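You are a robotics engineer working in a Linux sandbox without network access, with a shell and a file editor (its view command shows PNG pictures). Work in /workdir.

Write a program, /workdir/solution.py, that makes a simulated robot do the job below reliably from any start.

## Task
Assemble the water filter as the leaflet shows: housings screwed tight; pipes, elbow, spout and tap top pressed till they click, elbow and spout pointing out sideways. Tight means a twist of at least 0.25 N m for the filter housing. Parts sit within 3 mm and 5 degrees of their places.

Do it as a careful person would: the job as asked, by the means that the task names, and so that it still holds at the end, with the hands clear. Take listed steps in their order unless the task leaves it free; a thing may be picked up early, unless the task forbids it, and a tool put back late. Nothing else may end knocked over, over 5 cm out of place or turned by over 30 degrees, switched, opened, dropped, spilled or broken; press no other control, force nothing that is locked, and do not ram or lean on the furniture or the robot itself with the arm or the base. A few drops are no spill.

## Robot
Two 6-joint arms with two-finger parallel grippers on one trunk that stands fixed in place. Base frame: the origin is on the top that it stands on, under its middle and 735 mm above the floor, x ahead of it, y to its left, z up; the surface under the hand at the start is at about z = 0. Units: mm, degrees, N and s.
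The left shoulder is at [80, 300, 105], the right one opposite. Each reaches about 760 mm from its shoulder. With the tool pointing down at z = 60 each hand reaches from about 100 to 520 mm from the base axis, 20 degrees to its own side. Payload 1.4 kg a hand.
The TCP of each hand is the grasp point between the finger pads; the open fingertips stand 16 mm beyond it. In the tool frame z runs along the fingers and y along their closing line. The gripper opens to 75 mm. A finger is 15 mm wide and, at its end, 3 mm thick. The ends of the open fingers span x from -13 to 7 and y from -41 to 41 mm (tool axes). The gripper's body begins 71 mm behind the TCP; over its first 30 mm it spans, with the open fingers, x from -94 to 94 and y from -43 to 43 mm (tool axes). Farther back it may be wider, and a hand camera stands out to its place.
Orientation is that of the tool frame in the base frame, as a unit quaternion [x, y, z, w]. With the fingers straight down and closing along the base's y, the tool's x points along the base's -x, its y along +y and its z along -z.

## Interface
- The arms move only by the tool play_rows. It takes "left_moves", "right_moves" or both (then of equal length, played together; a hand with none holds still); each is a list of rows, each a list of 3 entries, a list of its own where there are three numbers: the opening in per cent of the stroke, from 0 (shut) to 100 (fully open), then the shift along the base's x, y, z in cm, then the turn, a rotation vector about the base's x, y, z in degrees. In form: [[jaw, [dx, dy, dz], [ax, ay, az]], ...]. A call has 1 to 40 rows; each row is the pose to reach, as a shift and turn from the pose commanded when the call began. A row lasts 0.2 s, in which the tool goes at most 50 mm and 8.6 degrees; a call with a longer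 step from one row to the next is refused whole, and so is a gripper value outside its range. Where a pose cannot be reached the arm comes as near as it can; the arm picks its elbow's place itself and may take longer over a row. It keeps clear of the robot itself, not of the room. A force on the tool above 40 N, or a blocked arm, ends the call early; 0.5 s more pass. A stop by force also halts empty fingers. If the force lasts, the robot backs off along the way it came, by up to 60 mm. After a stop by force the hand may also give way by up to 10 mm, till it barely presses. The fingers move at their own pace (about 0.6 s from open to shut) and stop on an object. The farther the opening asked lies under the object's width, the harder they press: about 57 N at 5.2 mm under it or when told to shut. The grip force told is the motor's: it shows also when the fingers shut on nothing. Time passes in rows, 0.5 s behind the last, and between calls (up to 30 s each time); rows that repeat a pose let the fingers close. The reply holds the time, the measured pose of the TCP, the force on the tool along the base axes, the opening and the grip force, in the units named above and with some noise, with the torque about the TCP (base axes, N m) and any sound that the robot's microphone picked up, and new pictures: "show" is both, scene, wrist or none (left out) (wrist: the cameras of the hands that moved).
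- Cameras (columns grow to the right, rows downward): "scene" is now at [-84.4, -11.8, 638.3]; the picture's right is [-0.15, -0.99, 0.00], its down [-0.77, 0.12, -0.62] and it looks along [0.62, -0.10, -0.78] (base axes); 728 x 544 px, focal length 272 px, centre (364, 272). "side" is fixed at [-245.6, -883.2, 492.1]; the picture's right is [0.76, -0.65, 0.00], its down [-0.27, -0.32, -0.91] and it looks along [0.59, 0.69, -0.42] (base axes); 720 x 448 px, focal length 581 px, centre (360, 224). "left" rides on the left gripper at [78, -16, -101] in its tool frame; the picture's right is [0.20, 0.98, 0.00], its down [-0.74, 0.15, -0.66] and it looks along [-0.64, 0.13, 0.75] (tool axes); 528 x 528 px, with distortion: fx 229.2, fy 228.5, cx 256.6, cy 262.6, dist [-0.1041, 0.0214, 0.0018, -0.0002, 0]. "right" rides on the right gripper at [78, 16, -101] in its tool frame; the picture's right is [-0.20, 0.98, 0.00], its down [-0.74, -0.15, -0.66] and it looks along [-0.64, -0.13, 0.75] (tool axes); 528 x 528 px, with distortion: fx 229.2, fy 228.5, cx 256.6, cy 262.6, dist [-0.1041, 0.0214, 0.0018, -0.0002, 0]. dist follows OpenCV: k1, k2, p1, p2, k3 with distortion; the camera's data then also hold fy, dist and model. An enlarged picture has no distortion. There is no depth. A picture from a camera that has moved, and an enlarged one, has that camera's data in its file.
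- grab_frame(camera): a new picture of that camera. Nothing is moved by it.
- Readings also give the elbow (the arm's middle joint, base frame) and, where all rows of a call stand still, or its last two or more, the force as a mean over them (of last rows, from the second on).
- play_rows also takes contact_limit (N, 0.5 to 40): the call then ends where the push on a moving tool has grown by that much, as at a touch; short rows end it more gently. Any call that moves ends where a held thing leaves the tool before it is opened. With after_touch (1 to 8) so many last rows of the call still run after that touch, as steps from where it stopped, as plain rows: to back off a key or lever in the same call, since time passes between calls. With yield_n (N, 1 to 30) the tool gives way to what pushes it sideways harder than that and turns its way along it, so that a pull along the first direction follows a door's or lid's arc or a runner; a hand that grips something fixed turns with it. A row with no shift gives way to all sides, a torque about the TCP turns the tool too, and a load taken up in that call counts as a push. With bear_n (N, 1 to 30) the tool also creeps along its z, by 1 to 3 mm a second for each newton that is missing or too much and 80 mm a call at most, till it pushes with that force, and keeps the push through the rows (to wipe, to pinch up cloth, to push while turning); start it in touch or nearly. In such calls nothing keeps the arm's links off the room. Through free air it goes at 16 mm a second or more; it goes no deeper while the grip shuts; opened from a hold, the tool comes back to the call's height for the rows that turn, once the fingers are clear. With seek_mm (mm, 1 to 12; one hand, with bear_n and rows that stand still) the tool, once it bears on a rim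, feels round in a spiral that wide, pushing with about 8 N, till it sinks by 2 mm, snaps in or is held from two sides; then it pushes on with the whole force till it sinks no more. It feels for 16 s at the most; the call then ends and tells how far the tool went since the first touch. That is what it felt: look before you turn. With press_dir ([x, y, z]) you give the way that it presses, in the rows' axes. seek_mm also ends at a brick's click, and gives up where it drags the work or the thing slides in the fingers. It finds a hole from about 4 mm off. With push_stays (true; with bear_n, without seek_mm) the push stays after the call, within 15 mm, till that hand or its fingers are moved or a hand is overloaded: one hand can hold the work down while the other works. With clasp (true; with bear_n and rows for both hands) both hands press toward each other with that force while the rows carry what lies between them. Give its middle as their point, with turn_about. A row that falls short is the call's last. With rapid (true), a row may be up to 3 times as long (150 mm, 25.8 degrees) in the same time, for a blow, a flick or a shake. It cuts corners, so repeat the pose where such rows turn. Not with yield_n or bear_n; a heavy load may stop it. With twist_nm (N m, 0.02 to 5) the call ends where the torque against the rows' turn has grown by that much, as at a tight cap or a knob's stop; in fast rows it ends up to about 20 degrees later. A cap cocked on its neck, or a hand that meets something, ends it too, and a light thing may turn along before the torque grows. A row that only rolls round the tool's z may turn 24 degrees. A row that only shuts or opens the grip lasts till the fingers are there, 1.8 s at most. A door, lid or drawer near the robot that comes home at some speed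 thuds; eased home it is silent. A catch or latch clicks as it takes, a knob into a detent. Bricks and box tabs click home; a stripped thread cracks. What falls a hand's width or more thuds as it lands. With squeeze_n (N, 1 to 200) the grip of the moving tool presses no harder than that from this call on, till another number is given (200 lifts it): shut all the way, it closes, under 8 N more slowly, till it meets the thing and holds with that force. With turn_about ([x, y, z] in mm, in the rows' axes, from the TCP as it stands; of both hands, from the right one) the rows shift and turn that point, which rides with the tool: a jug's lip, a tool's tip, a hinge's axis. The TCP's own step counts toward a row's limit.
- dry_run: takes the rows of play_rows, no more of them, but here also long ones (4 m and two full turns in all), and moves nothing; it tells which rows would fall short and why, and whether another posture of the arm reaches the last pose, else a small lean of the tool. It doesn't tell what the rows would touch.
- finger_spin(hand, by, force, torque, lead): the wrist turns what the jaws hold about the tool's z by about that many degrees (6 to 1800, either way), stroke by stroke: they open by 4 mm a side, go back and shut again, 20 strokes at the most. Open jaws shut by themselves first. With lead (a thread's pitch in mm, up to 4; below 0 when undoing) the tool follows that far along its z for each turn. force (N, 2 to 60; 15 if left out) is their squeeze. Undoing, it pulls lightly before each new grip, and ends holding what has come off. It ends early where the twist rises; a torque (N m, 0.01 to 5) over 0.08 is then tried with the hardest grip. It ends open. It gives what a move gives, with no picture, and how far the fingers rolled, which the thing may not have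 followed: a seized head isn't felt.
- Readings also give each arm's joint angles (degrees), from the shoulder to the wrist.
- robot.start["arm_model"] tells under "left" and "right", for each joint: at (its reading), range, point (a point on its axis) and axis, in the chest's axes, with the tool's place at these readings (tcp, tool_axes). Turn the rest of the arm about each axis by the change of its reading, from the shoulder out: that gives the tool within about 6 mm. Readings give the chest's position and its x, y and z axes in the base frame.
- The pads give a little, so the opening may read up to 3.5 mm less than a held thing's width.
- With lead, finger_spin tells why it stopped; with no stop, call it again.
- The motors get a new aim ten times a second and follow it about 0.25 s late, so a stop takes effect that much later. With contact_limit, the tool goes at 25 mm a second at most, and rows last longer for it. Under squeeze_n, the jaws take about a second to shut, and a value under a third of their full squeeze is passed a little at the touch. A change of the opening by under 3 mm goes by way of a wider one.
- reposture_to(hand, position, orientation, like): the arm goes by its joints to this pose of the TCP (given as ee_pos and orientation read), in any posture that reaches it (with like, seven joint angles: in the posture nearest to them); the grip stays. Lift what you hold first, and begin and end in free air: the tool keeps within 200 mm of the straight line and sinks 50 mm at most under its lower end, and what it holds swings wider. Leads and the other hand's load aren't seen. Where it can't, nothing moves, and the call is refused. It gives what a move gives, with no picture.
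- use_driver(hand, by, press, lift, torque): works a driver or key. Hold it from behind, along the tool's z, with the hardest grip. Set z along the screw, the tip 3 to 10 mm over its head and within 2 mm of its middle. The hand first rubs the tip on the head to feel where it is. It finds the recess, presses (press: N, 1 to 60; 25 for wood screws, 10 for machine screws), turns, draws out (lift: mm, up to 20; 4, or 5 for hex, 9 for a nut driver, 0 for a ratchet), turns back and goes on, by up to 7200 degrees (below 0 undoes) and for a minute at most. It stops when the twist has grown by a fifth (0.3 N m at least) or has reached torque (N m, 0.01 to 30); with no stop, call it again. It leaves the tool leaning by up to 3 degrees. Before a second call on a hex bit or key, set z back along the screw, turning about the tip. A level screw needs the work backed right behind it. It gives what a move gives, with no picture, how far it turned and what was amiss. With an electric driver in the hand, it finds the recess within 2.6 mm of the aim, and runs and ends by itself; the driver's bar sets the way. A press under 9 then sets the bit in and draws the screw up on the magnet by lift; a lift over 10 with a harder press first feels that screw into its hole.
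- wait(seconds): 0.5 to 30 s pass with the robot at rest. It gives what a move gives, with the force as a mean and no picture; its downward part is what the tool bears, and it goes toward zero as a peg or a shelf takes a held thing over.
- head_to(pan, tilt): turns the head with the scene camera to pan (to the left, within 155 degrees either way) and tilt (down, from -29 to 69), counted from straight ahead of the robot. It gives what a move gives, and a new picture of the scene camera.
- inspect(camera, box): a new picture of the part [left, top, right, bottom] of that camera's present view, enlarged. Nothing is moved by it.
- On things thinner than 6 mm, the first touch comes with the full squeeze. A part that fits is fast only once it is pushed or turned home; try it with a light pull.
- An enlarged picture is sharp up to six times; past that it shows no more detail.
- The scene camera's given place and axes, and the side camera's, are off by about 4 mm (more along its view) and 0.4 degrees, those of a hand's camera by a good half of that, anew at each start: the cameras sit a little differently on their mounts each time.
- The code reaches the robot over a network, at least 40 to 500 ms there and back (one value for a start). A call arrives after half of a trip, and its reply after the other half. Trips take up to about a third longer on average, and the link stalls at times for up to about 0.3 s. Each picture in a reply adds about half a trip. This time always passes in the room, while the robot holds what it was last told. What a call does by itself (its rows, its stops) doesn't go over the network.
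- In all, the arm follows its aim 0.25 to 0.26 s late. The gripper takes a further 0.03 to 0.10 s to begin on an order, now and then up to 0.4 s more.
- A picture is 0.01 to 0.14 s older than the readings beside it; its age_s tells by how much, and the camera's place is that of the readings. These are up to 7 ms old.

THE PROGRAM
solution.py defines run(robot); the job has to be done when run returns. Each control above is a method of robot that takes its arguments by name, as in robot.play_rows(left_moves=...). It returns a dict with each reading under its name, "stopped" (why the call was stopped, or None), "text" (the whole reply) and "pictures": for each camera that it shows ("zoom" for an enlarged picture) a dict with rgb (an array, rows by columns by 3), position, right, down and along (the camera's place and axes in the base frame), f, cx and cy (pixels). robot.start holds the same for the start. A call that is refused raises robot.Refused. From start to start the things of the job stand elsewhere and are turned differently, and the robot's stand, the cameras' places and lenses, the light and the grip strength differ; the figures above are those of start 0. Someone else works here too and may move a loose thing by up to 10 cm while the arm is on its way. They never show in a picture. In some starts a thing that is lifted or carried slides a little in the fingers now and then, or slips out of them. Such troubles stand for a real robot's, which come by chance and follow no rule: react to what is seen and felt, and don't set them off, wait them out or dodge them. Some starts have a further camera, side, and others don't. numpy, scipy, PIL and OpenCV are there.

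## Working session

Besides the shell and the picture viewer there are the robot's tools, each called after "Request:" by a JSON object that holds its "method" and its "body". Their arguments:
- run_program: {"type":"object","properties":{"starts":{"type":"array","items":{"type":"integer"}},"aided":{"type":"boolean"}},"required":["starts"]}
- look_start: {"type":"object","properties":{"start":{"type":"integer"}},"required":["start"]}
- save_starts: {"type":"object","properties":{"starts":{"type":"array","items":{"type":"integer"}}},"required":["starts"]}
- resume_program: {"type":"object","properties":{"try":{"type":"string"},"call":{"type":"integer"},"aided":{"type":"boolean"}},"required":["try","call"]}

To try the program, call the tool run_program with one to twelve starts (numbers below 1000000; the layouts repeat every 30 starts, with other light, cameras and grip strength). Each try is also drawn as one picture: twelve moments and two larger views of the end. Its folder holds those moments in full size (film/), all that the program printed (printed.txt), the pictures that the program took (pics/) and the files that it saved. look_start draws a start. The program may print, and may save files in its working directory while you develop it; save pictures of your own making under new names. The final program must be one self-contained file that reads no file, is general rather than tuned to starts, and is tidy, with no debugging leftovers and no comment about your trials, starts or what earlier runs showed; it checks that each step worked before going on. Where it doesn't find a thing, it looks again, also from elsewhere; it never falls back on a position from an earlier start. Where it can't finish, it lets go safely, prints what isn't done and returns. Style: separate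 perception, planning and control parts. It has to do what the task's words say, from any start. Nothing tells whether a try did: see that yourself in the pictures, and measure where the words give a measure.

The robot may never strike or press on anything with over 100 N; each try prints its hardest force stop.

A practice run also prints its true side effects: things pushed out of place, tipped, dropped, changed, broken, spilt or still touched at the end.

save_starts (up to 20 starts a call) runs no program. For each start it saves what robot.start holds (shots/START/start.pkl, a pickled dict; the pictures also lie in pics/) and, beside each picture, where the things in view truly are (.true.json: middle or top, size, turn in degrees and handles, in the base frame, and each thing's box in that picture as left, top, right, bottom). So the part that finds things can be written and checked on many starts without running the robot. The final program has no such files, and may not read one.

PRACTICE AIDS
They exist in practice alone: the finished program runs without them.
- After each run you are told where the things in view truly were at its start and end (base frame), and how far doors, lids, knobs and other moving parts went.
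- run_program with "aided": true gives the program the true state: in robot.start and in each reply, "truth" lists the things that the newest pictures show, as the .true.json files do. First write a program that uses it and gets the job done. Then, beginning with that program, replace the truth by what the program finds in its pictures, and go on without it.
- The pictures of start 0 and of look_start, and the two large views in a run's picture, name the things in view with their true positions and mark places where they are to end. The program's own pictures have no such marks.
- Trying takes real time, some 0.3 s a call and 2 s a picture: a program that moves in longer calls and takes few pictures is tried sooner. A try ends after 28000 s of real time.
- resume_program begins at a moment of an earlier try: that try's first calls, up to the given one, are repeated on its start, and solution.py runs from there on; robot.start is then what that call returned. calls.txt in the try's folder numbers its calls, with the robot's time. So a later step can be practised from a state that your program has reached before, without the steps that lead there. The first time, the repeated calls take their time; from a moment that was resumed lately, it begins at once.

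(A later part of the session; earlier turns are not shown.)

```bash
cd /workdir && cat src/s80_eyes.py
```

```text
from s70_arm import *  #DEV

# ======================================================================================
# PERCEPTION AT WORK: takes the pictures and keeps the world and the calibration up to date.
# ======================================================================================

# How far a part may lie from where it is thought to be in the fingers: along and about the tool's axes.
KNOWN_GRIP = ((0.6, 0.3, 0.6), (0.7, 1.5, 0.7))
FRESH_GRIP = ((2.0, 1.5, 2.0), (2.5, 4.0, 2.5))
SLIPPED_GRIP = ((5.0, 1.5, 5.0), (5.0, 8.0, 5.0))


def nudged_onto_edges(view, shape, T, screens, span):
    """A pose shifted across the line of sight, by up to span millimetres, to where its outline fits best."""
    middle = apply(T, shape.middle)
    while view.pixel_size(middle) < span / 22:
        view = view.halved()
    size = view.pixel_size(middle)
    steps = np.arange(-int(span / size) - 1, int(span / size) + 2)
    shifts = np.array(list(itertools.product(steps, steps)))
    scores = Outline(view, shape, T, screens).search(shifts, view.edge_maps(2)) - 0.05 * (norm(shifts) * size / span) ** 2
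    turning = view.T[:3, :3] @ np.cross(EZ, np.r_[shifts[scores.argmax()] / view.f, 0.0])
    return small_moves(np.r_[0, 0, 0, turning / DEG], view.eye) @ T


def slipped_poses(view, kind, frame, grip):
    """The likeliest poses of a part that has swung or slid between the pads."""
    view = view.halved()
    maps, shifts = view.edge_maps(2), np.array(list(itertools.product((-3, 0, 3), range(-6, 7, 3))))
    swings = itertools.product(range(-96, 97, 12), (-9, 0, 9), (-9, 0, 9), (0,) if kind.is_round else (-25, 0, 25))
    slides = itertools.product([0], range(-30, 31, 6), range(-18, 37, 6), [0])
    spins = itertools.product((-6, 0, 6), (-4, 4), (-4, 4), () if kind.is_round else range(0, 360, 15))
    tried = []
    for swing, x, z, spin in sorted({*swings, *slides, *spins}):
        T = frame @ shift(x, 0.0, z + 8.0) @ turn(1, swing * DEG) @ shift(z=-8.0) @ grip @ turn(2, spin * DEG)
        outline = Outline(view, kind.shape, T, (), 7.0)
        tried.append((outline.search(shifts, maps).max() * min(1.0, outline.share / 0.4), T))
    tried.sort(key=lambda entry: -entry[0])
    return [nudged_onto_edges(view, kind.shape, T, (), 5.0) for _, T in tried[:4]]


class Eyes:
    def __init__(self, robot, arms, calibration):
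        self.robot, self.arms, self.calibration = robot, arms, calibration
        self.world, self.white, self.head, self.correction = None, np.ones(3), None, np.eye(4)
        self.lenses = {hand: View(robot.start["pictures"][hand]) for hand in HANDS}
        self.lens_mounts = {hand: inverse(pose_from_reading(robot.start, hand)) @ self.lenses[hand].told for hand in HANDS}

    def arm_screens(self, hands=HANDS):
        return [arm_solid(hand, self.arms[hand].q) for hand in hands]

    def finger_screens(self, arm):
        tool = arm.tool
        return [finger.moved(tool) for finger in finger_screens(round(arm.width))]

    def close_screens(self, arm):
        """An arm as it truly stands, with its fingers in detail."""
        kinematics = arm.kinematics()
        return [arm_solid(arm.hand, arm.q + kinematics.offsets).subset(slice(-1)).moved(kinematics.footing)] + self.finger_screens(arm)

    def scene_view(self, picture):
        view = View(picture, self.white)
        view.T, view.screens = self.correction @ view.told, self.arm_screens()
        return view

    def scene_zoom(self, corners):
        pixels = self.head.project(corners)
        low, high = pixels.min(0).clip(0, self.head.size - 40), pixels.max(0).clip(40, self.head.size)
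        return self.scene_view(self.robot.inspect(camera="scene", box=[int(v) for v in (*low, *high)])["pictures"]["zoom"])

    def scene_tiles(self, board):
        """Enlarged views that cover the table."""
        tile = np.array(list(itertools.product((-150, 150), (-185, 185), (0, 50))))
        return [self.scene_zoom(tile + (board[0, 3] + x, board[1, 3] + y, 0)) for y in (470, 157, -157, -470) for x in (-125, 130)]

    def first_survey(self, tilt):
        """Turns the head to the board for good, and measures the board; returns views of the table."""
        board = rough_board(View(self.robot.head_to(pan=0.0, tilt=tilt)["pictures"]["scene"]))
        picture = self.robot.head_to(pan=math.degrees(math.atan2(board[1, 3], 640.0)), tilt=tilt)["pictures"]["scene"]
        self.white = white_balance(View(picture), board)
        self.head = self.scene_view(picture)
        tiles = self.scene_tiles(board)
        board, self.correction = measure_board(tiles, board)
        for view in tiles + [self.head]:
            view.T = self.correction @ view.told
        self.world = World(board)
        return tiles

    def survey(self, tiles=None, on_base=False):
        """Looks the whole table over: finds the base, drops the parts that have gone, adds those that are missing."""
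        world = self.world
        if tiles is None:
            self.head = self.scene_view(self.robot.grab_frame(camera="scene")["pictures"]["scene"])
            tiles = self.scene_tiles(world.board)
        if world.base is None or quality([Outline(v, BASE, world.base, world.screens(base=False)) for v in tiles], 3.0)[0] < 0.4:
            base = find_base(self.head, tiles, world)
            if base is None:
                raise Trouble("the base is not to be seen")
            world.set_base(base)
            self.calibration.loosen_base(2.0, 0.4)
        for part in world.loose():
            views = best_views(tiles, part.middle, part.kind.shape.reach, 1)
            screens = world.screens([part])
            if views and part.doubt != UNCLEAR and Outline(views[0], part.kind.shape, part.T, screens).share > 0.5:
                T = nudged_onto_edges(views[0], part.kind.shape, part.T, screens, 4.0)
                if quality([Outline(views[0], part.kind.shape, T, screens)], 2.0)[0] < FAINT * part.kind.sure:
                    world.parts.remove(part)
        Finder(tiles, world).add_missing()
        if on_base:
            Finder(tiles, world, on_base).add_missing((world.base[:3, 3], 200.0))
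        log("   tiles", [show("survey", v, [Outline(v, p.kind.shape, p.T, world.screens([p]), 6) for p in world.standing()]) for v in tiles][0])  #DEV
        log("survey", [f"{p.kind.name[:4]}{p.middle.round().astype(int).tolist()}{getattr(p, 'share', 0):.2f}".replace(" ", "") for p in world.loose()], "missing", [k.name for k in missing_parts(world)])  #DEV

    def wrist_view(self, arm, point=None, radius=0.0):
        """A picture from the hand: all of it, or enlarged round a point."""
        hand, lens = arm.hand, self.lenses[arm.hand]
        if point is None:
            reply = self.robot.grab_frame(camera=hand)
        else:
            lens.T = arm.camera_frame @ self.lens_mounts[hand]
            half = np.clip(radius / lens.pixel_size(point), 70.0, lens.size.min() / 2 - 1)
            centre = lens.project(point).clip(half, lens.size - half)
            reply = self.robot.inspect(camera=hand, box=[int(v) for v in (*(centre - half), *(centre + half))])
        if hand + "_ee_pos" in reply:
            arm.note(reply)
        view = View(reply["pictures"][hand if point is None else "zoom"], self.white)
        self.calibration.move_on(hand, arm.q)
        self.place(view, arm)
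        return view

    def place(self, view, arm):
        self.calibration.place_view(view, arm.hand, arm.posture)
        view.screens = self.finger_screens(arm) + self.arm_screens([other(arm.hand)])

    def sight(self, arm, view, shape, T, screens, own_spread=None, start=None, least=0.35, size_error=0.0):
        """Fits a thing that is expected at T, and learns from it. Returns its pose, or None if it does not fit."""
        centred = pose(position=shape.middle)
        expected = T @ centred
        slopes, firmness = self.calibration.expect(arm.hand, arm.posture, expected[:3, 3], own_spread)
        doubt = math.sqrt(np.linalg.eigvalsh(np.linalg.inv(firmness)[:3, :3]).max())
        if start is None:
            start = nudged_onto_edges(view, shape, T, screens, np.clip(3.0 * doubt, 5.0, 45.0))
        outlines_at = lambda M: [Outline(view, shape, M @ inverse(centred), screens)]
        widths = (8.0, 5.0, 3.0, 2.0, 1.3, 1.0) if doubt > 4.0 else (4.0, 2.5, 1.5, 1.0)
        seen, gained = fit_pose(start @ centred, outlines_at, expected, firmness, widths,
                                depth_blur(view, expected[:3, 3], size_error))
        share, surprise = quality(outlines_at(seen))[0], difference(seen, expected)
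        log("   sight", share, "chi", round(surprise @ firmness @ surprise), surprise[:3], surprise[3:] / DEG, show(f"sight {share:.2f}", view, outlines_at(seen)))  #DEV
        if share < least or surprise @ firmness @ surprise > 60.0:
            return None
        before = view.T
        base_step = self.calibration.learn(slopes, firmness, surprise, gained)
        self.world.set_base(nudged(self.world.base @ pose(position=BASE.middle), base_step) @ pose(position=-BASE.middle))
        self.place(view, arm)
        return view.T @ inverse(before) @ seen @ inverse(centred)

    def sight_base(self, arm, view, more_screens=()):
        """Returns whether the base is seen, be it some way off where it was, as far as it is in view at all."""
        screens = self.world.screens(base=False) + list(more_screens)
        if Outline(view, BASE, self.world.base, screens).lengths().sum() < 60.0:
            return True
        if self.sight(arm, view, BASE, self.world.base, screens, least=0.28 if more_screens else 0.35) is not None:
            return True
        covariance = self.calibration.covariance.copy()
        self.calibration.loosen_base((10.0, 10.0, 1.0), (0.5, 0.5, 3.0))
        if self.sight(arm, view, BASE, self.world.base, screens, least=0.5) is not None:
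            return True
        self.calibration.covariance = covariance
        return False

    def sight_fixture(self, arm, view, on_base, more_screens=()):
        """Returns whether the base is seen, or else the holders on the board."""
        if on_base:
            return self.sight_base(arm, view, more_screens)
        world = self.world
        screens = world.fixture_screens(on_base) + list(more_screens)
        seen = self.sight(arm, view, SOCKET_HOLDERS, world.board, screens, spread((2.5, 2.5, 1.0), (0.3, 0.3, 0.4)))
        world.holders = world.holders if seen is None else seen
        return seen is not None

    def sight_part(self, arm, part):
        """Looks at a loose part from close by. Returns how clearly it shows (1 and more is clear, 0 not at all),
        and its pose as the hand sees it; None if too much of it is hidden."""
        kind, world, socket = part.kind, self.world, self.world.socket_under(part)
        view = self.wrist_view(arm, part.middle, 1.15 * kind.shape.reach + (24.0 if socket is None else 55.0))
        on_base, screens = world.over_base(part.middle), world.screens([part])
        if Outline(view, kind.shape, part.T, screens).share < 0.4:
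            log("   hidden", show("hidden", view, [Outline(view, kind.shape, part.T, screens)]))  #DEV
            return None
        if socket is not None:
            local = inverse(world.fixture(on_base)) @ socket
            self.sight_fixture(arm, view, on_base)
            socket = world.fixture(on_base) @ local
        small = coarsened(view, 0.42)
        resting = Resting(small, kind, world, [part])
        if socket is None:
            T, share, evidence = resting.fit(nudged_onto_edges(small, kind.shape, part.T, screens, 12.0), 8.0, ((5.0, 3.0), (2.0, 1.0)))
        else:
            T, share, evidence = resting.socketed(socket, np.array([-15, 0, 15]))
        fits = Finder([small], world, on_base).candidates(kind, 2, (apply(part.T, search_shape(kind).middle), 45.0 if kind is SPOUT else 22.0), [part])
        log("   look", "prior", share, evidence, [f[1:] for f in fits])  #DEV
        fits += [(T, share, evidence + 0.15 * abs(evidence) + 2.0)] * bool(share > FAINT * kind.sure)
        if not fits:
            log("   not there", resting.shows_colour(part.T), show("not there", view, [Outline(view, kind.shape, part.T, screens)]))  #DEV
            return 0.1 * resting.shows_colour(part.T), part.T
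        T, share, _ = fit = max(fits, key=lambda fit: fit[2])
        if world.socket_under(Part(kind, T)) is None:
            T = self.refined(arm, view, kind, resting.levelled(fit)[0], screens)
        else:  #DEV
            log("   socketed", show(f"socketed {share:.2f}", view, [Outline(view, kind.shape, T, screens)]))  #DEV
        return share / kind.sure, min(T @ kind.equals(SPINS * 3), key=lambda C: norm(difference(C, part.T)[3:]))

    def refined(self, arm, view, kind, T, screens):
        """A resting part's pose from the full picture; the level of the table tells about the arm too."""
        lowest = apply(T, kind.corners)[apply(T, kind.corners)[:, 2].argmin()]
        sunk = 0.7 if abs(lowest[2] - self.world.floor(lowest)) < 1.0 else 2.5
        tilt = 0.7 if sunk < 1.0 and kind.apart(kind.levelled(T), T)[1] < 1.0 * DEG else 5.0
        seen = self.sight(arm, view, kind.shape, T, screens, spread((8.0, 8.0, sunk), (tilt, tilt, 5.0)), T, FAINT * kind.sure,
                          0.025 if kind.colour == CHROME else 0.008)
        return T if seen is None else seen

    def sight_held(self, arm, view, kind, grip, looseness):
        """Fits the part in the fingers. grip: its pose in the camera's frame as last known.
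        Returns the new one (the same while other things hide the part), or None if the part is not there."""
        shape, frame, screens = kind.shape, arm.camera_frame, self.world.screens()
        pivot, T = inverse(grip) @ shift(z=8.0), frame @ grip
        outlines_at = lambda M: [Outline(view, shape, M @ inverse(pivot), screens)]
        if outlines_at(T @ pivot)[0].share < 0.4 * Outline(view, shape, T).share:
            return grip

        def fitted(start, expected, looseness, handicap):
            firmness = information(*looseness, frame[:3, :3])
            M = fit_pose(start @ pivot, outlines_at, expected @ pivot, firmness, (6.0, 4.0, 2.5, 1.5, 1.0))[0]
            return quality(outlines_at(M), max(1.5, 0.3 / view.pixel_size(M[:3, 3])))[0] - handicap, M @ inverse(pivot)

        fits = [fitted(start, T, looseness, 0.0) for start in (T, nudged_onto_edges(view, shape, T, (), 3.0 * max(looseness[0])))]
        if max(share for share, _ in fits) < 0.85 * kind.sure:
            fits += [fitted(start, T, SLIPPED_GRIP, 0.06) for start in (T, nudged_onto_edges(view, shape, T, (), 8.0))]
        if max(share for share, _ in fits) < 0.75 * kind.sure:
            fits += [fitted(start, start, SLIPPED_GRIP, 0.12) for start in slipped_poses(view, kind, frame, grip)]
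        if len(fits) > 2: log("   slipped?", [f[0] for f in fits])  #DEV
        share, seen = max(fits, key=lambda fit: fit[0])
        d = difference(inverse(frame) @ seen @ pivot, grip @ pivot); log("   held", share, d[:3], d[3:] / DEG, show(f"held {share:.2f}", view, [Outline(view, shape, seen, screens)]))  #DEV
        return inverse(frame) @ seen if share > 0.42 * kind.sure else None

    def align(self, view, on_base, point, more_screens):
        """Shifts a view till the base, or else the board's holders, appear round a point where they are thought to be.
        Returns whether they are seen."""
        shape, T = BASE if on_base else SOCKET_HOLDERS, self.world.fixture(on_base)
        screens, centre = self.world.fixture_screens(on_base) + list(more_screens), pose(position=point)
        outlines_at = lambda M: [Outline(view, shape, M @ inverse(centre) @ T, screens)]
        start = nudged_onto_edges(view, shape, T, screens, 14.0) @ inverse(T) @ centre
        seen = fit_pose(start, outlines_at, centre, information(6.0, 0.5), (5.0, 3.0, 2.0, 1.3, 1.0))[0]
        share, evidence = quality(outlines_at(seen))
        log("   aligned", share, evidence, difference(seen, centre)[:3], difference(seen, centre)[3:] / DEG)  #DEV
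        view.T = centre @ inverse(seen) @ view.T
        return share > 0.42 and evidence > 12.0

    def sight_held_twice(self, arm, views, kind, grip):
        """Fits the part in the fingers to the hand's own view and to one from another side.
        Returns its pose in the camera's frame, or None if the second view does not show it."""
        shape, frame, screens = kind.shape, arm.camera_frame, self.world.screens()
        T, pivot = frame @ grip, inverse(grip) @ shift(z=8.0)
        outlines_at = lambda M: [Outline(view, shape, M @ inverse(pivot), screens) for view in views]
        depth, firmness = unit(T[:3, 3] - views[0].eye), information((3.5, 1.5, 3.5), (3.0, 5.0, 3.0), frame[:3, :3])
        fitted = lambda start: fit_pose(start @ pivot, outlines_at, T @ pivot, firmness, (4.0, 2.5, 1.5, 1.0, 1.0))[0]
        evidence = lambda M: quality(outlines_at(M))[1]
        seen = max((fitted(lifted(T, away * depth)) for away in (0.0, 2.0, -2.0, 4.5, -4.5)), key=evidence)
        if quality(outlines_at(seen)[1:])[0] < 0.8 * kind.sure:
            starts = [lifted(T, away * depth) for away in (7.5, -7.5, 11.0, -11.0)]
            starts += [T @ pivot @ turn(axis, angle * DEG) @ inverse(pivot) for axis in range(3) for angle in (7.0, -7.0)]
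            starts += [nudged_onto_edges(views[1], shape, T, screens, 12.0)]
            seen = max([seen] + [fitted(start) for start in starts], key=evidence)
        own, second = (quality([outline])[0] for outline in outlines_at(seen))
        N = seen @ inverse(pivot); d = difference(N, T); log("   TWICE", kind.name[:5], own, second, "along", d[:3] @ depth, self.world.base[:3, :3].T @ d[:3], self.world.base[:3, :3].T @ d[3:] / DEG, show(f"second {second:.2f}", views[1], [outlines_at(seen)[1], Outline(views[1], BASE, self.world.base, self.world.screens(base=False), 9)]))  #DEV
        return inverse(frame) @ seen @ inverse(pivot) if min(own, second) > 0.62 * kind.sure and second > 0.3 else None

    def sight_near(self, view, part, shift_mm, turn_deg, start=None, screens=()):
        """Fits a part close to where it is thought to be. Returns the share of its outline seen, and its pose."""
        shape, screens = part.kind.shape, self.world.screens([part]) + list(screens)
        centred = pose(position=shape.middle)
        outlines_at = lambda M: [Outline(view, shape, M @ inverse(centred), screens)]
        M = fit_pose((part.T if start is None else start) @ centred, outlines_at, part.T @ centred,
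                     information(shift_mm, turn_deg), (5.0, 3.0, 2.0, 1.3, 1.0))[0]
        return quality(outlines_at(M))[0], M @ inverse(centred)

    def turned_by(self, view, part):
        """By what angle a part that is fast in its socket points beside where it should; None if it is not seen."""
        resting = Resting(view, part.kind, self.world, [part])
        near, far = (resting.socketed(part.T, turns, information((0.5, 0.5, 0.8), (0.7, 0.7, 20.0)))
                     for turns in (np.arange(-18, 19, 4), np.arange(24, 340, 6)))
        T, share, _ = far if far[1] > near[1] + 0.13 else near
        outline = Outline(view, part.kind.shape, T, self.world.screens([part]))
        log("  TURNED", part.kind.name, share, outline.share, difference(T, part.T)[2], difference(T, part.T)[5] / DEG, show("turned", view, [outline]))  #DEV
        return difference(T, part.T)[5] if share > 0.8 * part.kind.sure and outline.share > 0.6 else None

    def sits_well(self, arm, part):
        """Whether a part that has been let go is seen in its place, and the pose in which it is seen best, if any."""
        kind = part.kind
        view = self.wrist_view(arm, part.middle, max(kind.shape.reach + 15.0, 75.0))
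        self.sight_base(arm, view)
        home_share, home = self.sight_near(view, part, (kind.play, kind.play, 0.6), (0.6, 0.6, 1.5))
        share, seen = max((self.sight_near(view, part, 4.0, 4.0, lifted(part.T, rise * EZ)) for rise in (0.0, 4.0, 9.0, kind.entry)),
                          key=lambda fit: fit[0])
        zs, zT = self.sight_near(view, part, (0.3, 0.3, 4.0), (0.3, 0.3, 3.0), seen)  #DEV
        off = lambda T: np.r_[self.world.base[:3, :3].T @ (apply(T, kind.shape.middle) - part.middle), kind.apart(T, part.T)[1] / DEG]  #DEV
        log("  SITS", kind.name[:5], home_share, off(home), "free", share, off(seen), "z", zs, off(zT)[2:], show("home", view, [Outline(view, kind.shape, home, self.world.screens([part]))]))  #DEV
        distance, angle = kind.apart(home, part.T)
        well = home_share > max(0.6 * kind.sure, share - 0.08) and distance < 1.7 + 1.4 * kind.play and angle < 4.0 * DEG
        return well, seen if share > FAINT * kind.sure else None
```

```bash
cd /workdir && sed -n 1,290p src/s85_hands.py
```

```text
from s80_eyes import *  #DEV

# ======================================================================================
# CONTROL, THE SKILLS: moving about, taking, seating, pressing and screwing.
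# ======================================================================================

# Where a part is tried, one try after the other: millimetres away from the hand's camera, and across.
TRIES = np.array([(0.0, 0.0)] * 3 + [(1.6, 0.0), (-1.6, 0.0), (0.0, 1.4), (0.0, -1.4)])


class Misfit(Trouble):
    """A part does not go into its place the way it is held."""


class Hands:
    """Both arms at work. One part at most is held: held is the part, grip its pose in the camera's frame,
    place where it is being seated, in the frame of the base or else of the board's holders."""

    def __init__(self, robot):
        self.calibration, self.random = Calibration(), np.random.default_rng(0)
        self.arms = {hand: Arm(robot, hand, self.calibration) for hand in HANDS}
        self.eyes = Eyes(robot, self.arms, self.calibration)
        self.sightings = dict.fromkeys(HANDS, 0)
        self.held = self.holder = self.grip = self.width = self.back = self.place = self.on_base = self.slack = None

    @property
    def world(self):
        return self.eyes.world

    # ---- moving about ----

    def pathfinder(self, arm, opening=None):
        load = apply(self.grip_in_tool(), self.held.kind.hull) if arm is self.holder else np.zeros((0, 3))
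        opening = arm.width if opening is None else max(opening, arm.width)
        carried = [] if self.holder in (None, arm) else [self.held.kind.body.moved(self.held_pose())]
        around = Surroundings(self.world, self.arms, arm.hand, more=carried, other_joints=self.arms[other(arm.hand)].q)
        return Pathfinder(around, opening, load, self.random)

    def go_to_any(self, arm, postures, opening=None):
        """Moves an arm through free air to the first of some postures that has a free way. Returns whether any has."""
        pathfinder = self.pathfinder(arm, opening)
        path = next(filter(None, (pathfinder.path(arm.q, q) for q in postures[:4])), None)
        if path is not None:
            arm.travel(path, opening)
        return path is not None

    def go(self, arm, q, opening=None):
        """Moves an arm to a posture, if need be by way of the parked one, where the fingers can be set freely."""
        self.make_way(arm)
        if not self.go_to_any(arm, [q], opening):
            log("   by way of parking")  #DEV
            self.park(arm)
            arm.grip(opening)
            if not self.go_to_any(arm, [q], opening):
                raise Trouble(f"there is no free way for the {arm.hand} arm")

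    def make_way(self, arm):
        self.park(self.arms[other(arm.hand)])

    def park(self, arm):
        if np.abs(arm.q - PARKED).max() > 4 * DEG:
            if not self.go_to_any(arm, [PARKED]):
                arm.slide(lifted(arm.tool, 30.0 * EZ))
                if not self.go_to_any(arm, [PARKED]):
                    raise Trouble(f"there is no free way back for the {arm.hand} arm")
            arm.synchronise(PARKED)

    def rise(self):
        """From the starting posture to the parked one, before anything is known of the table."""
        for arm in self.arms.values():
            raised = arm.q.copy()
            raised[1] = -15 * DEG
            arm.travel([raised, PARKED])
            arm.synchronise(PARKED)

    def view_base(self, arm):
        """Looks at the base from the posture that teaches the most about it and about the arm."""
        world, hand = self.world, arm.hand
        self.make_way(arm)
        aim = apply(world.base, np.array([self.random.uniform(-60, 60), 0.0, 20.0]))
        distances = (270, 360) if self.sightings[hand] < 2 else (220, 330)
        postures = self.pathfinder(arm).viewpoints(aim, distances, world.screens(base=False), 40.0)[0][:30]
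        costs = [np.linalg.slogdet(self.calibration.expect(hand, (q, np.zeros(6)), aim)[1])[1] + 1.5 * np.abs(q - arm.q).max()
                 for q in postures]
        self.sightings[hand] += 1
        if self.go_to_any(arm, postures[np.argsort(costs)]) and not self.eyes.sight_base(arm, self.eyes.wrist_view(arm)):
            self.sightings[hand] -= 0.75
            raise Trouble("the base is not where it was")

    def calibrate(self, arm):
        """Gets an arm ready for work: the other one out of its way, and its own errors known."""
        self.make_way(arm)
        while not self.is_calibrated(arm):
            self.view_base(arm)

    def is_calibrated(self, arm):
        return self.sightings[arm.hand] >= 6

    def nearest_arm(self, point):
        return min(self.arms.values(), key=lambda arm: norm(ARM_FOOT[arm.hand] - point) - 150.0 * self.is_calibrated(arm))

    def view_from_elsewhere(self, arm, part, earlier):
        """Brings the hand's camera to where it sees a part from another side than from some earlier places.
        Returns whether there is such a place."""
        self.calibrate(arm)
        for distances in ((130 + 0.6 * part.kind.shape.reach, 220), (190, 330)):
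            postures, eyes = self.pathfinder(arm).viewpoints(part.middle, distances, self.world.screens([part]), 30.0)
            novelty = np.min([angle_between(eyes - part.middle, eye - part.middle) for eye in earlier], 0)
            costs = 0.3 * np.abs(postures - arm.q).max(1) - np.minimum(novelty, 50 * DEG)
            if self.go_to_any(arm, postures[np.argsort(costs)]):
                return True
        return False

    def examine(self, arm, part, at_hand=False):
        """Looks at a loose part from close by, and from further sides till it shows clearly. at_hand: the first look
        is from where the hand is. Returns whether the part is there; if not, it is struck off."""
        eyes, looks = [arm.eye], []
        for count in range(3):
            if (count or not at_hand) and not self.view_from_elsewhere(arm, part, eyes):
                break
            eyes.append(arm.eye)
            looks += filter(None, [self.eyes.sight_part(arm, part)])
            if looks and (looks[-1][0] > 0.95 or sum(not clarity for clarity, _ in looks) == 2):
                break
        clarity, T = max(looks, key=lambda look: look[0], default=(1.0 - part.doubt, part.T))
        log("   examined", part.kind.name, [c for c, _ in looks], "moved", apply(T, part.kind.shape.middle) - part.middle, part.kind.apart(T, part.T)[1] / DEG)  #DEV
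        if clarity < 0.95 and 2 * sum(not clarity for clarity, _ in looks) > len(looks):
            self.world.refute(part)
            return False
        part.T, part.doubt = T, CLEAR if clarity > 0.95 else UNCLEAR
        return True

    def witnesses(self, kind, T, penalty, by_head, arms):
        """Enlarged views of a part at a socket, aligned with that socket: from the head, then from some free arms.
        penalty: for a camera's place, by how much it is the wrong one; from 1 on it is of no use."""
        world, eyes = self.world, self.eyes
        middle, radius = apply(T, 0.8 * kind.shape.middle), max(80.0, kind.shape.reach + 30.0)
        holder = eyes.close_screens(self.holder) if self.holder else []
        screens = holder + world.screens([part for part in world.standing() if part.kind is kind])
        cost = lambda eye: penalty(eye) + hidden_cost(kind, T, eye, screens)
        aligned = lambda view: eyes.align(view, world.over_base(T[:3, 3]), T[:3, 3], [kind.shape.opaque.moved(T).grown(2.0)])
        log("   head cost", cost(eyes.head.eye))  #DEV
        if by_head and cost(eyes.head.eye) < 0.7:
            view = eyes.scene_zoom(middle + 0.7 * radius * np.array(list(itertools.product((-1, 1), repeat=3))))
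            view.screens = holder or view.screens
            if aligned(view):
                yield view
        for arm in filter(self.is_calibrated, arms):
            postures, places = self.pathfinder(arm).viewpoints(middle, (radius + 130.0, 420.0), [], 25.0)
            costs = np.array([cost(eye) for eye in places[:50]])
            order = np.argsort(costs + 0.12 * np.abs(postures[:50] - arm.q).max(1))
            log("   hand costs", np.sort(costs)[:4])  #DEV
            if self.go_to_any(arm, postures[order[costs[order] < 1.0]]):
                view = eyes.wrist_view(arm, middle, radius)
                view.screens = eyes.finger_screens(arm) + holder
                self.park(arm)
                if aligned(view):
                    yield view

    def verify(self, kinds):
        """Examines the faint sightings of some kinds."""
        for part in self.world.loose():
            if part.doubt == UNCHECKED and part.kind in kinds:
                self.examine(self.nearest_arm(part.middle), part)

    def search(self, survey, kinds, found):
        """Looks with the hands' cameras where the head sees badly, till parts of some kinds are found."""
        self.verify(kinds)
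        while not found() and survey.worth_while():
            aim = survey.next_aim()
            arm = self.nearest_arm(aim)
            self.calibrate(arm)
            postures, eyes = self.pathfinder(arm).viewpoints(aim, (200, 300), [], 50.0)
            if self.go_to_any(arm, postures[survey.best_eyes(aim, eyes[:25])]):
                view = self.eyes.wrist_view(arm, aim, 170.0)
                survey.seen(view)
                known = list(self.world.parts)
                Finder([view], self.world, survey.on_base).add_missing()
                for part in self.world.loose():
                    part.doubt = part.doubt if part in known else UNCHECKED
                log("  search", aim, "missing", [k.name for k in missing_parts(self.world, CLEAR)], show("search", view, [Outline(view, p.kind.shape, p.T, self.world.screens([p]), 6) for p in self.world.loose()]), now())  #DEV
                self.verify(kinds)

    # ---- taking and leaving ----

    def grip_in_tool(self):
        return self.calibration.mount(self.holder.hand) @ self.grip

    def held_pose(self):
        return self.holder.camera_frame @ self.grip

    def tool_for(self, T):
        """The tool's pose that brings the held part to T."""
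        return T @ inverse(self.grip_in_tool())

    def holding(self):
        return self.holder.hand, inverse(self.grip_in_tool()), self.width, self.back

    def approach(self, part, leg, place):
        """Looks at the part from close by and plans anew, till the hand stands before the grasp of the plan."""
        for _ in range(4):
            arm = self.arms[leg.hand]
            self.calibrate(arm)
            stand_off = leg.source @ leg.T @ shift(z=-leg.back)
            log("  leg", leg.hand, leg.cost, "final" if leg.final else "stop", "tilt", round(angle_between(stand_off[:3, 2], -EZ) / DEG), ">", round(angle_between((leg.target @ leg.T)[:3, 2], -EZ) / DEG), "w", leg.width, "at", part.middle, now())  #DEV
            with self.shunning(leg.source @ leg.T):
                self.go(arm, arm.joints_for(stand_off), float(opening_for(leg.width)))
            before = arm.q
            if not self.examine(arm, part, at_hand=True):
                raise Trouble(f"the {part.kind.name} is not where it was")
            routers = (Router(self.world, self.arms, part, place, favour=(arm.hand, before), slack=leg.slack + more) for more in (0.0, 1.5))
            leg = next(filter(None, (router.best() for router in routers)), None)
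            if leg is None:
                raise Trouble(f"the {part.kind.name} cannot be brought to its place")
            blind = np.abs(arm.q - before).max() > 1.0 * DEG
            if leg.hand == arm.hand and (blind or row_load(arm.tool, leg.source @ leg.T @ shift(z=-leg.back)) < 2.2):
                break
        return leg

    @contextlib.contextmanager
    def shunning(self, tool):
        """If what is done within goes wrong, later plans keep away from this pose of the tool."""
        try:
            yield
        except Trouble:
            self.world.shunned.append(tool)
            raise

    def reach(self, arm, grasp, back, opening):
        """Puts the open fingers round a thing."""
        grasp, brushing = Surroundings(self.world, self.arms, arm.hand).above_floor(grasp, opening)
        stand_off = grasp @ shift(z=-back)
        if row_load(arm.tool, stand_off) > 0.3 or abs(opening - arm.opening) > 2.0:
            self.go(arm, arm.joints_for(stand_off), opening)
        miss = arm.home_in(grasp, -back * grasp[:3, 2], not brushing)
        if 1.8 < norm(miss[:3]) < 7.0 and not brushing:
            miss = arm.glide(grasp, -10.0 * grasp[:3, 2])
        if norm(miss[:2]) > 4.5 or abs(miss[2]) > (7.0 if brushing else 4.5):
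            arm.slide(stand_off)
            raise Trouble("the fingers met something on their way")

    def close(self, arm, width, back):
        """Shuts the fingers on a thing of a known width."""
        opening = arm.opening
        arm.grip(0.0)
        log("   gripped", arm.width, "of", width)  #DEV
        if not -4.5 < arm.width - width < 3.0:
            arm.grip(opening)
            arm.slide(arm.tool @ shift(z=-back))
            raise Trouble("the fingers did not close on the part")

    def pick(self, part, leg):
        arm = self.arms[leg.hand]
        part.misses += 1
        with self.shunning(leg.source @ leg.T):
            self.reach(arm, leg.source @ leg.T, leg.back, float(opening_for(leg.width)))
            self.close(arm, leg.width, leg.back)
            grip = inverse(arm.tool) @ leg.source
            grip[1, 3] = inverse(leg.T)[1, 3]
            self.held, self.holder, self.width, self.back, part.held = part, arm, leg.width, leg.back, True
            self.grip, arm.heard, arm.payload = inverse(self.calibration.mount(arm.hand)) @ grip, [], part.kind.weight
            arm.slide(lifted(arm.tool, leg.lift), 90.0)
            self.look_at_held(FRESH_GRIP)
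        part.misses, part.doubt = 0, CLEAR

    def check_held(self):
        """Gives the held part up for lost if the fingers have shut on nothing."""
        if self.held is not None and self.holder.width < 0.4 * self.width:
            log("  LOST", self.held.kind.name, self.holder.width)  #DEV
            self.world.parts.remove(self.held)
            self.forget_held()
        return self.held is not None

    def forget_held(self):
        self.held.held, self.holder.payload = False, 0.0
        self.held = self.holder = self.place = None

    def look_at_held(self, looseness, radius=None):
        arm, kind = self.holder, self.held.kind
        if not self.check_held():
            raise Trouble(f"the {kind.name} has slipped out of the fingers")
        centre = apply(self.held_pose(), kind.shape.middle * (0.5 if radius else 1.0))
        view = self.eyes.wrist_view(arm, centre, radius or kind.shape.reach + 20.0)
        grip = self.eyes.sight_held(arm, view, kind, self.grip, looseness)
        if grip is None:
            raise Trouble(f"the {kind.name} is not to be seen in the fingers")
        self.grip = grip
        return view

    def seems_held(self, looseness):
```

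```bash
cd /workdir && sed -n 290,530p src/s85_hands.py
```

```text
    def seems_held(self, looseness):
        """Looks at the held part. Returns whether it was seen."""
        with contextlib.suppress(Trouble):
            return self.look_at_held(looseness) is not None
        return False

    def let_go(self):
        arm, part = self.holder, self.held
        snapped = part.place is not None and part.kind.finish == "click"
        if snapped:
            self.push(3.0, 0.0)
        else:
            arm.relax()
        part.T = self.held_pose()
        part.T = self.world.settled(part) if part.place is None else self.world.base @ part.place
        self.forget_held()
        arm.grip(float(opening_for(self.width)))
        arm.slide(arm.tool @ shift(z=-self.back), 90.0)
        if snapped and not arm.clicked():
            part.place = None
            raise Trouble(f"the {part.kind.name} has come loose again")

    def put_down(self, leg):
        arm = self.holder
        self.go(arm, arm.joints_for(self.tool_for(lifted(leg.target, leg.rise))))
        if not self.seems_held(FRESH_GRIP) and self.held is None:
            raise Trouble("the part has slipped out of the fingers")
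        around = Surroundings(self.world, self.arms, arm.hand)
        arm.home_in(around.above_floor(self.tool_for(leg.target), opening_for(self.width))[0], 0.7 * leg.rise, False)
        self.let_go()

    # ---- seating ----

    @property
    def fixture(self):
        return self.world.fixture(self.on_base)

    def offset(self):
        """Where the held part's mouth is, from its place and in the fixture's axes."""
        return apply(inverse(self.fixture), self.held_pose()[:3, 3]) - self.place[:3, 3]

    def over_place(self, height, aside=np.zeros(3)):
        return self.tool_for(self.fixture @ lifted(self.place, aside + height * EZ))

    def hover(self, height, run_up, aside=np.zeros(3)):
        """Brings the held part exactly over its place."""
        for allowed in (3.0, 3.0, 6.0):
            if norm(self.holder.glide(self.over_place(height, aside), run_up * EZ)[:3]) < allowed:
                return
        raise Trouble(f"the {self.held.kind.name} does not come to stand over its place")

    def cross_check(self, view, by_head, by_hand):
        """One camera tells distances poorly: fits the held part again, with a second view besides the hand's own."""
        kind, T, free = self.held.kind, self.held_pose(), self.arms[other(self.holder.hand)]
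        same_side = lambda eye: ramp(angle_between(eye - T[:3, 3], view.eye - T[:3, 3]), 50 * DEG, 18 * DEG)
        for second in self.witnesses(kind, T, same_side, by_head, [free] * by_hand):
            grip = self.eyes.sight_held_twice(self.holder, [view, second], kind, self.grip)
            if grip is not None:
                self.grip = grip
                return self.check_way_in()

    def look_at_place(self, looseness):
        """Sees the held part and its place in one picture, which it returns."""
        world, kind = self.world, self.held.kind
        view = self.look_at_held(looseness, 85.0)
        screens = [kind.shape.opaque.moved(self.held_pose())]
        if not self.eyes.sight_fixture(self.holder, view, self.on_base, screens):
            raise Trouble(f"the place for the {kind.name} is not to be seen")
        for below in world.standing() if kind is GUIDE else ():
            if below.kind in CARTRIDGES and below.place is not None and norm((below.place - self.place)[:2, 3]) < 5.0:
                share, T = self.eyes.sight_near(view, below, (1.2, 1.2, 0.6), 0.5, screens=screens)
                top = apply(inverse(world.base) @ T, 90.5 * EZ)
                log("   support", share, top - below.place[:3, 3], show("support", view, [Outline(view, below.kind.shape, T, screens)]))  #DEV
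                if share > 0.3:
                    self.place = pose(self.place[:3, :3], top)
        log("  at", self.offset())  #DEV
        self.check_way_in()
        return view

    def check_way_in(self):
        """Makes sure that the part, as it now lies in the fingers, can still go straight into its place."""
        kind, arm = self.held.kind, self.holder
        around = Surroundings(self.world, self.arms, arm.hand, slack=max(3.0, self.slack + 1.0))
        lowest = 0.0 if kind.finish == "click" else kind.drop
        tools = np.array([self.over_place(height) for height in (lowest, kind.entry + 13.0)])
        if (around.solve(tools)[1].min() < 2.0 * DEG or around.hand_gaps(tools, self.width).min() < -0.5
                or norm(difference(tools[0], arm.tool)[3:]) > 40 * DEG):
            raise Trouble(f"the {kind.name} has moved in the fingers")

    def seat(self, leg):
        """Lowers the held part into a place; at the end of its route, a part that clicks is pressed home."""
        arm, kind = self.holder, self.held.kind
        upright = kind.twins[-1] if leg.target[2, 2] < 0 else np.eye(4)
        self.on_base, self.slack = self.world.over_base(leg.target[:3, 3]), leg.slack
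        self.place, self.grip = inverse(self.fixture) @ leg.target @ upright, self.grip @ upright
        # A spare socket may stand higher than the part's own.
        entry = kind.entry + (3.0 if self.on_base and not leg.final else 0.0)
        self.go(arm, arm.joints_for(self.over_place(kind.hover + entry - kind.entry)))
        self.look_at_place(FRESH_GRIP)
        away = unit((self.place[:3, 3] - apply(inverse(self.fixture), arm.eye)) * (1.0, 1.0, 0.0))
        asides = TRIES @ np.array([away, np.cross(EZ, away)])
        if kind is HOUSING:
            self.pass_cartridge(3.5 * asides[2:])
        for count, aside in enumerate(asides):
            self.hover(entry + 5.0, 8.0, aside)
            view = self.look_at_place(KNOWN_GRIP)
            self.cross_check(view, by_head=count == 1 or (kind.finish == "click" and count != 2),
                             by_hand=count in (1, 2) or (leg.final and kind in POINTERS))
            arm.glide(self.over_place(kind.entry - 3.5, aside), (entry - kind.entry + 9.0) * EZ, free=False)
            self.calibration.loosen_base((0.7, 0.7, 0.2), (0.1, 0.1, 0.2))
            log("  entered", self.offset(), "of", kind.entry)  #DEV
            for _ in range(2):
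                astray = (aside - self.offset()) * (1.0, 1.0, 0.0)
                if self.offset()[2] > kind.entry - 2.5 and norm(astray) < 4.0:
                    self.push(3.5, 1.0, astray)
            entered = self.offset()[2] < kind.entry - 2.5 and norm(self.offset()[:2]) < 6.0
            if entered and (self.press() if leg.final and kind.finish == "click" else self.sink()):
                return
            self.withdraw(entry + 11.0)
        raise Misfit(f"the {kind.name} does not go in")

    def pass_cartridge(self, asides):
        """Lowers the held housing over its cartridge. If it lands on top, it is tried a little aside."""
        for aside in asides:
            self.hover(HOUSING.hover - 3.0, 5.0, aside)
            self.holder.slide(self.over_place(78.0, aside))
            log("  passing", self.offset())  #DEV
            if self.offset()[2] < 90.0:
                return self.holder.slide(self.over_place(HOUSING.entry + 14.0, 0.5 * aside))
            self.withdraw(HOUSING.hover + 3.0)
            self.look_at_place(FRESH_GRIP)
        raise Misfit("the housing does not go over its cartridge")

    def withdraw(self, height):
        """Takes the held part straight up to a height over its place."""
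        self.holder.relax()
        self.holder.slide(lifted(self.holder.tool, (height - self.offset()[2]) * self.fixture[:3, 2]))

    def lower(self, height):
        if self.offset()[2] > height + 1.5:
            self.holder.slide(lifted(self.holder.tool, (height - self.offset()[2]) * self.fixture[:3, 2]), 25.0)
            log("  down", self.offset())  #DEV

    def push(self, force, depth, aside=np.zeros(3)):
        """Pushes the held part down with a force, following it by a depth, and sideways by a small shift.
        Returns how far it sank."""
        down, aside = -self.fixture[:3, 2], self.fixture[:3, :3] @ aside
        load, step = force * down + aside * min(1.0, 1.5 / (norm(aside) + 1e-9)), depth * down + aside
        step = self.holder.bear(np.r_[load, 0, 0, 0], self.held_pose()[:3, 3], np.r_[step, 0, 0, 0])
        log("  push", force, self.offset(), "read", np.array(self.holder.reply[self.holder.hand + "_wrist_force"]), self.holder.width)  #DEV
        return step[:3] @ down

    def sink(self):
        """Takes a part that has entered its place as far down as it goes easily. Returns whether that is far enough."""
        kind = self.held.kind
        self.lower({HOUSING: kind.drop - 2.0, GUIDE: 1.0}.get(kind, kind.drop - 0.5 if kind.finish else 0.0))
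        for _ in range(8):
            if self.offset()[2] < kind.drop + (-1.0 if kind is HOUSING else 1.0) or self.push(3.0 if kind is SPOUT else 5.0, 1.5) < 0.5:
                break
        return self.offset()[2] < kind.drop + 1.0

    def press(self):
        """Presses a part that has entered its place. Returns whether it clicked."""
        self.lower(1.0)
        for force in (5.0, 9.0, 14.0, 20.0, 26.0):
            astray = norm(self.offset()[:2]) > 7.0 or self.offset()[2] < -7.0
            if not self.holder.clicked() and not astray:
                self.push(force, np.clip(self.offset()[2], 0.5, 2.0))
        return self.holder.clicked()

    # ---- screwing ----

    def screw(self, part):
        """Turns a housing clockwise, stroke by stroke, till it is tight."""
        stroke = Stroke(self.world, self.arms, part)
        if stroke.cost >= NEVER:
            raise Trouble("no hand can turn the housing")
        arm = self.arms[stroke.hand]
        log("  stroke", stroke.hand, stroke.cost, stroke.angle / DEG, "tilt", angle_between(stroke.T[:3, 2], -EZ) / DEG, "z", stroke.T[2, 3])  #DEV
        self.calibrate(arm)
        self.go(arm, arm.joints_for(part.T @ stroke.T @ shift(z=-stroke.back)), FULL_OPENING)
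        if not self.eyes.sight_base(arm, self.eyes.wrist_view(arm, part.middle, 110.0)):
            self.view_base(arm)
            self.go(arm, arm.joints_for(part.T @ stroke.T @ shift(z=-stroke.back)), FULL_OPENING)
        frame, full = part.T, THREAD_TURNS * 2 * math.pi
        with self.shunning(frame @ stroke.T):
            self.reach(arm, frame @ stroke.T, stroke.back, FULL_OPENING)
            stalls = 0
            # Short of the thread's end, one firm stroke may be the arm's own friction: it takes three in a row.
            while stalls < (1 if part.wound > full - 8.0 * DEG else 3) and part.wound < 1.4 * full:
                self.close(arm, stroke.width, stroke.back)
                start = arm.tool
                firm, angle = self.wind(arm, frame, stroke.angle, full - part.wound)
                stalls = firm * (1 + stalls * (angle < 10.0 * DEG))
                part.wound += angle
                frame = recentred(frame, start, arm.tool)
                log("  wound", part.wound / DEG, firm, "axis", frame[:3, 3] - part.T[:3, 3], now())  #DEV
                arm.grip(FULL_OPENING)
                arm.follow(frame @ turn(2, np.linspace(-angle, 0.0, 3 + int(abs(angle) / (7 * DEG)))[1:]) @ stroke.T)
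            self.calibration.loosen_base((3.0, 3.0, 0.3), (0.2, 0.2, 1.5))
            part.finished = stalls > 0 and part.wound > 0.85 * full
            arm.slide(frame @ stroke.T @ shift(z=-stroke.back), 90.0)
            if not stalls:
                part.place, part.wound = None, 0.0
            if not part.finished:
                raise Trouble("the housing jams before it is down" if stalls else "the housing does not take the thread")
        self.view_base(arm)

    def wind(self, arm, frame, stroke, to_go):
        """Turns the gripped housing piece by piece, each from where the hand has truly got to, so as not to drag
        the base. to_go: the turn after which it should grow tight. Returns whether it is firm, and the turn made."""
        start, point, axis = arm.tool, apply(frame, 100.0 * EZ), frame[:3, 2]
        turned = lambda: -difference(arm.tool, start)[3:] @ axis
        for _ in range(20):
            before = turned()
            piece = min(stroke - before, np.clip(to_go - before - 10 * DEG, 14 * DEG, 42 * DEG))
            if piece < 4 * DEG:
                break
            angles = np.linspace(0.0, piece, 5 + int(piece / (14 * DEG)))[1:]
            moves = frame @ turn(2, -angles) @ shift(z=-THREAD_PITCH * angles / (2 * math.pi)) @ inverse(frame)
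            try:
                arm.follow(moves @ arm.tool, twist_nm=0.3)
                resisted = turned() < before + piece - 1.5 * DEG
                log("   turn", turned() / DEG, "lag", (before + piece - turned()) / DEG, np.array(arm.reply[arm.hand + "_ft_torque"]), arm.width)  #DEV
            except Stopped:
                resisted = True
            if resisted and self.stands_twist(arm, point, axis):
                return True, turned()
        return False, turned()

    def stands_twist(self, arm, point, axis):
        """Twists the gripped housing ever harder, to over twice what tight means. Returns whether it holds."""
        for twist in (0.3, 0.45, 0.6):
            step = arm.bear(np.r_[0, 0, 0, -twist * axis], point, np.r_[0, 0, 0, -0.3 * DEG * axis])
            log("   twist", twist, step[:3], step[3:] / DEG, np.array(arm.reply[arm.hand + "_ft_torque"]), arm.width)  #DEV
        arm.relax()
        return -step[3:] @ axis < 1.6 * DEG
```

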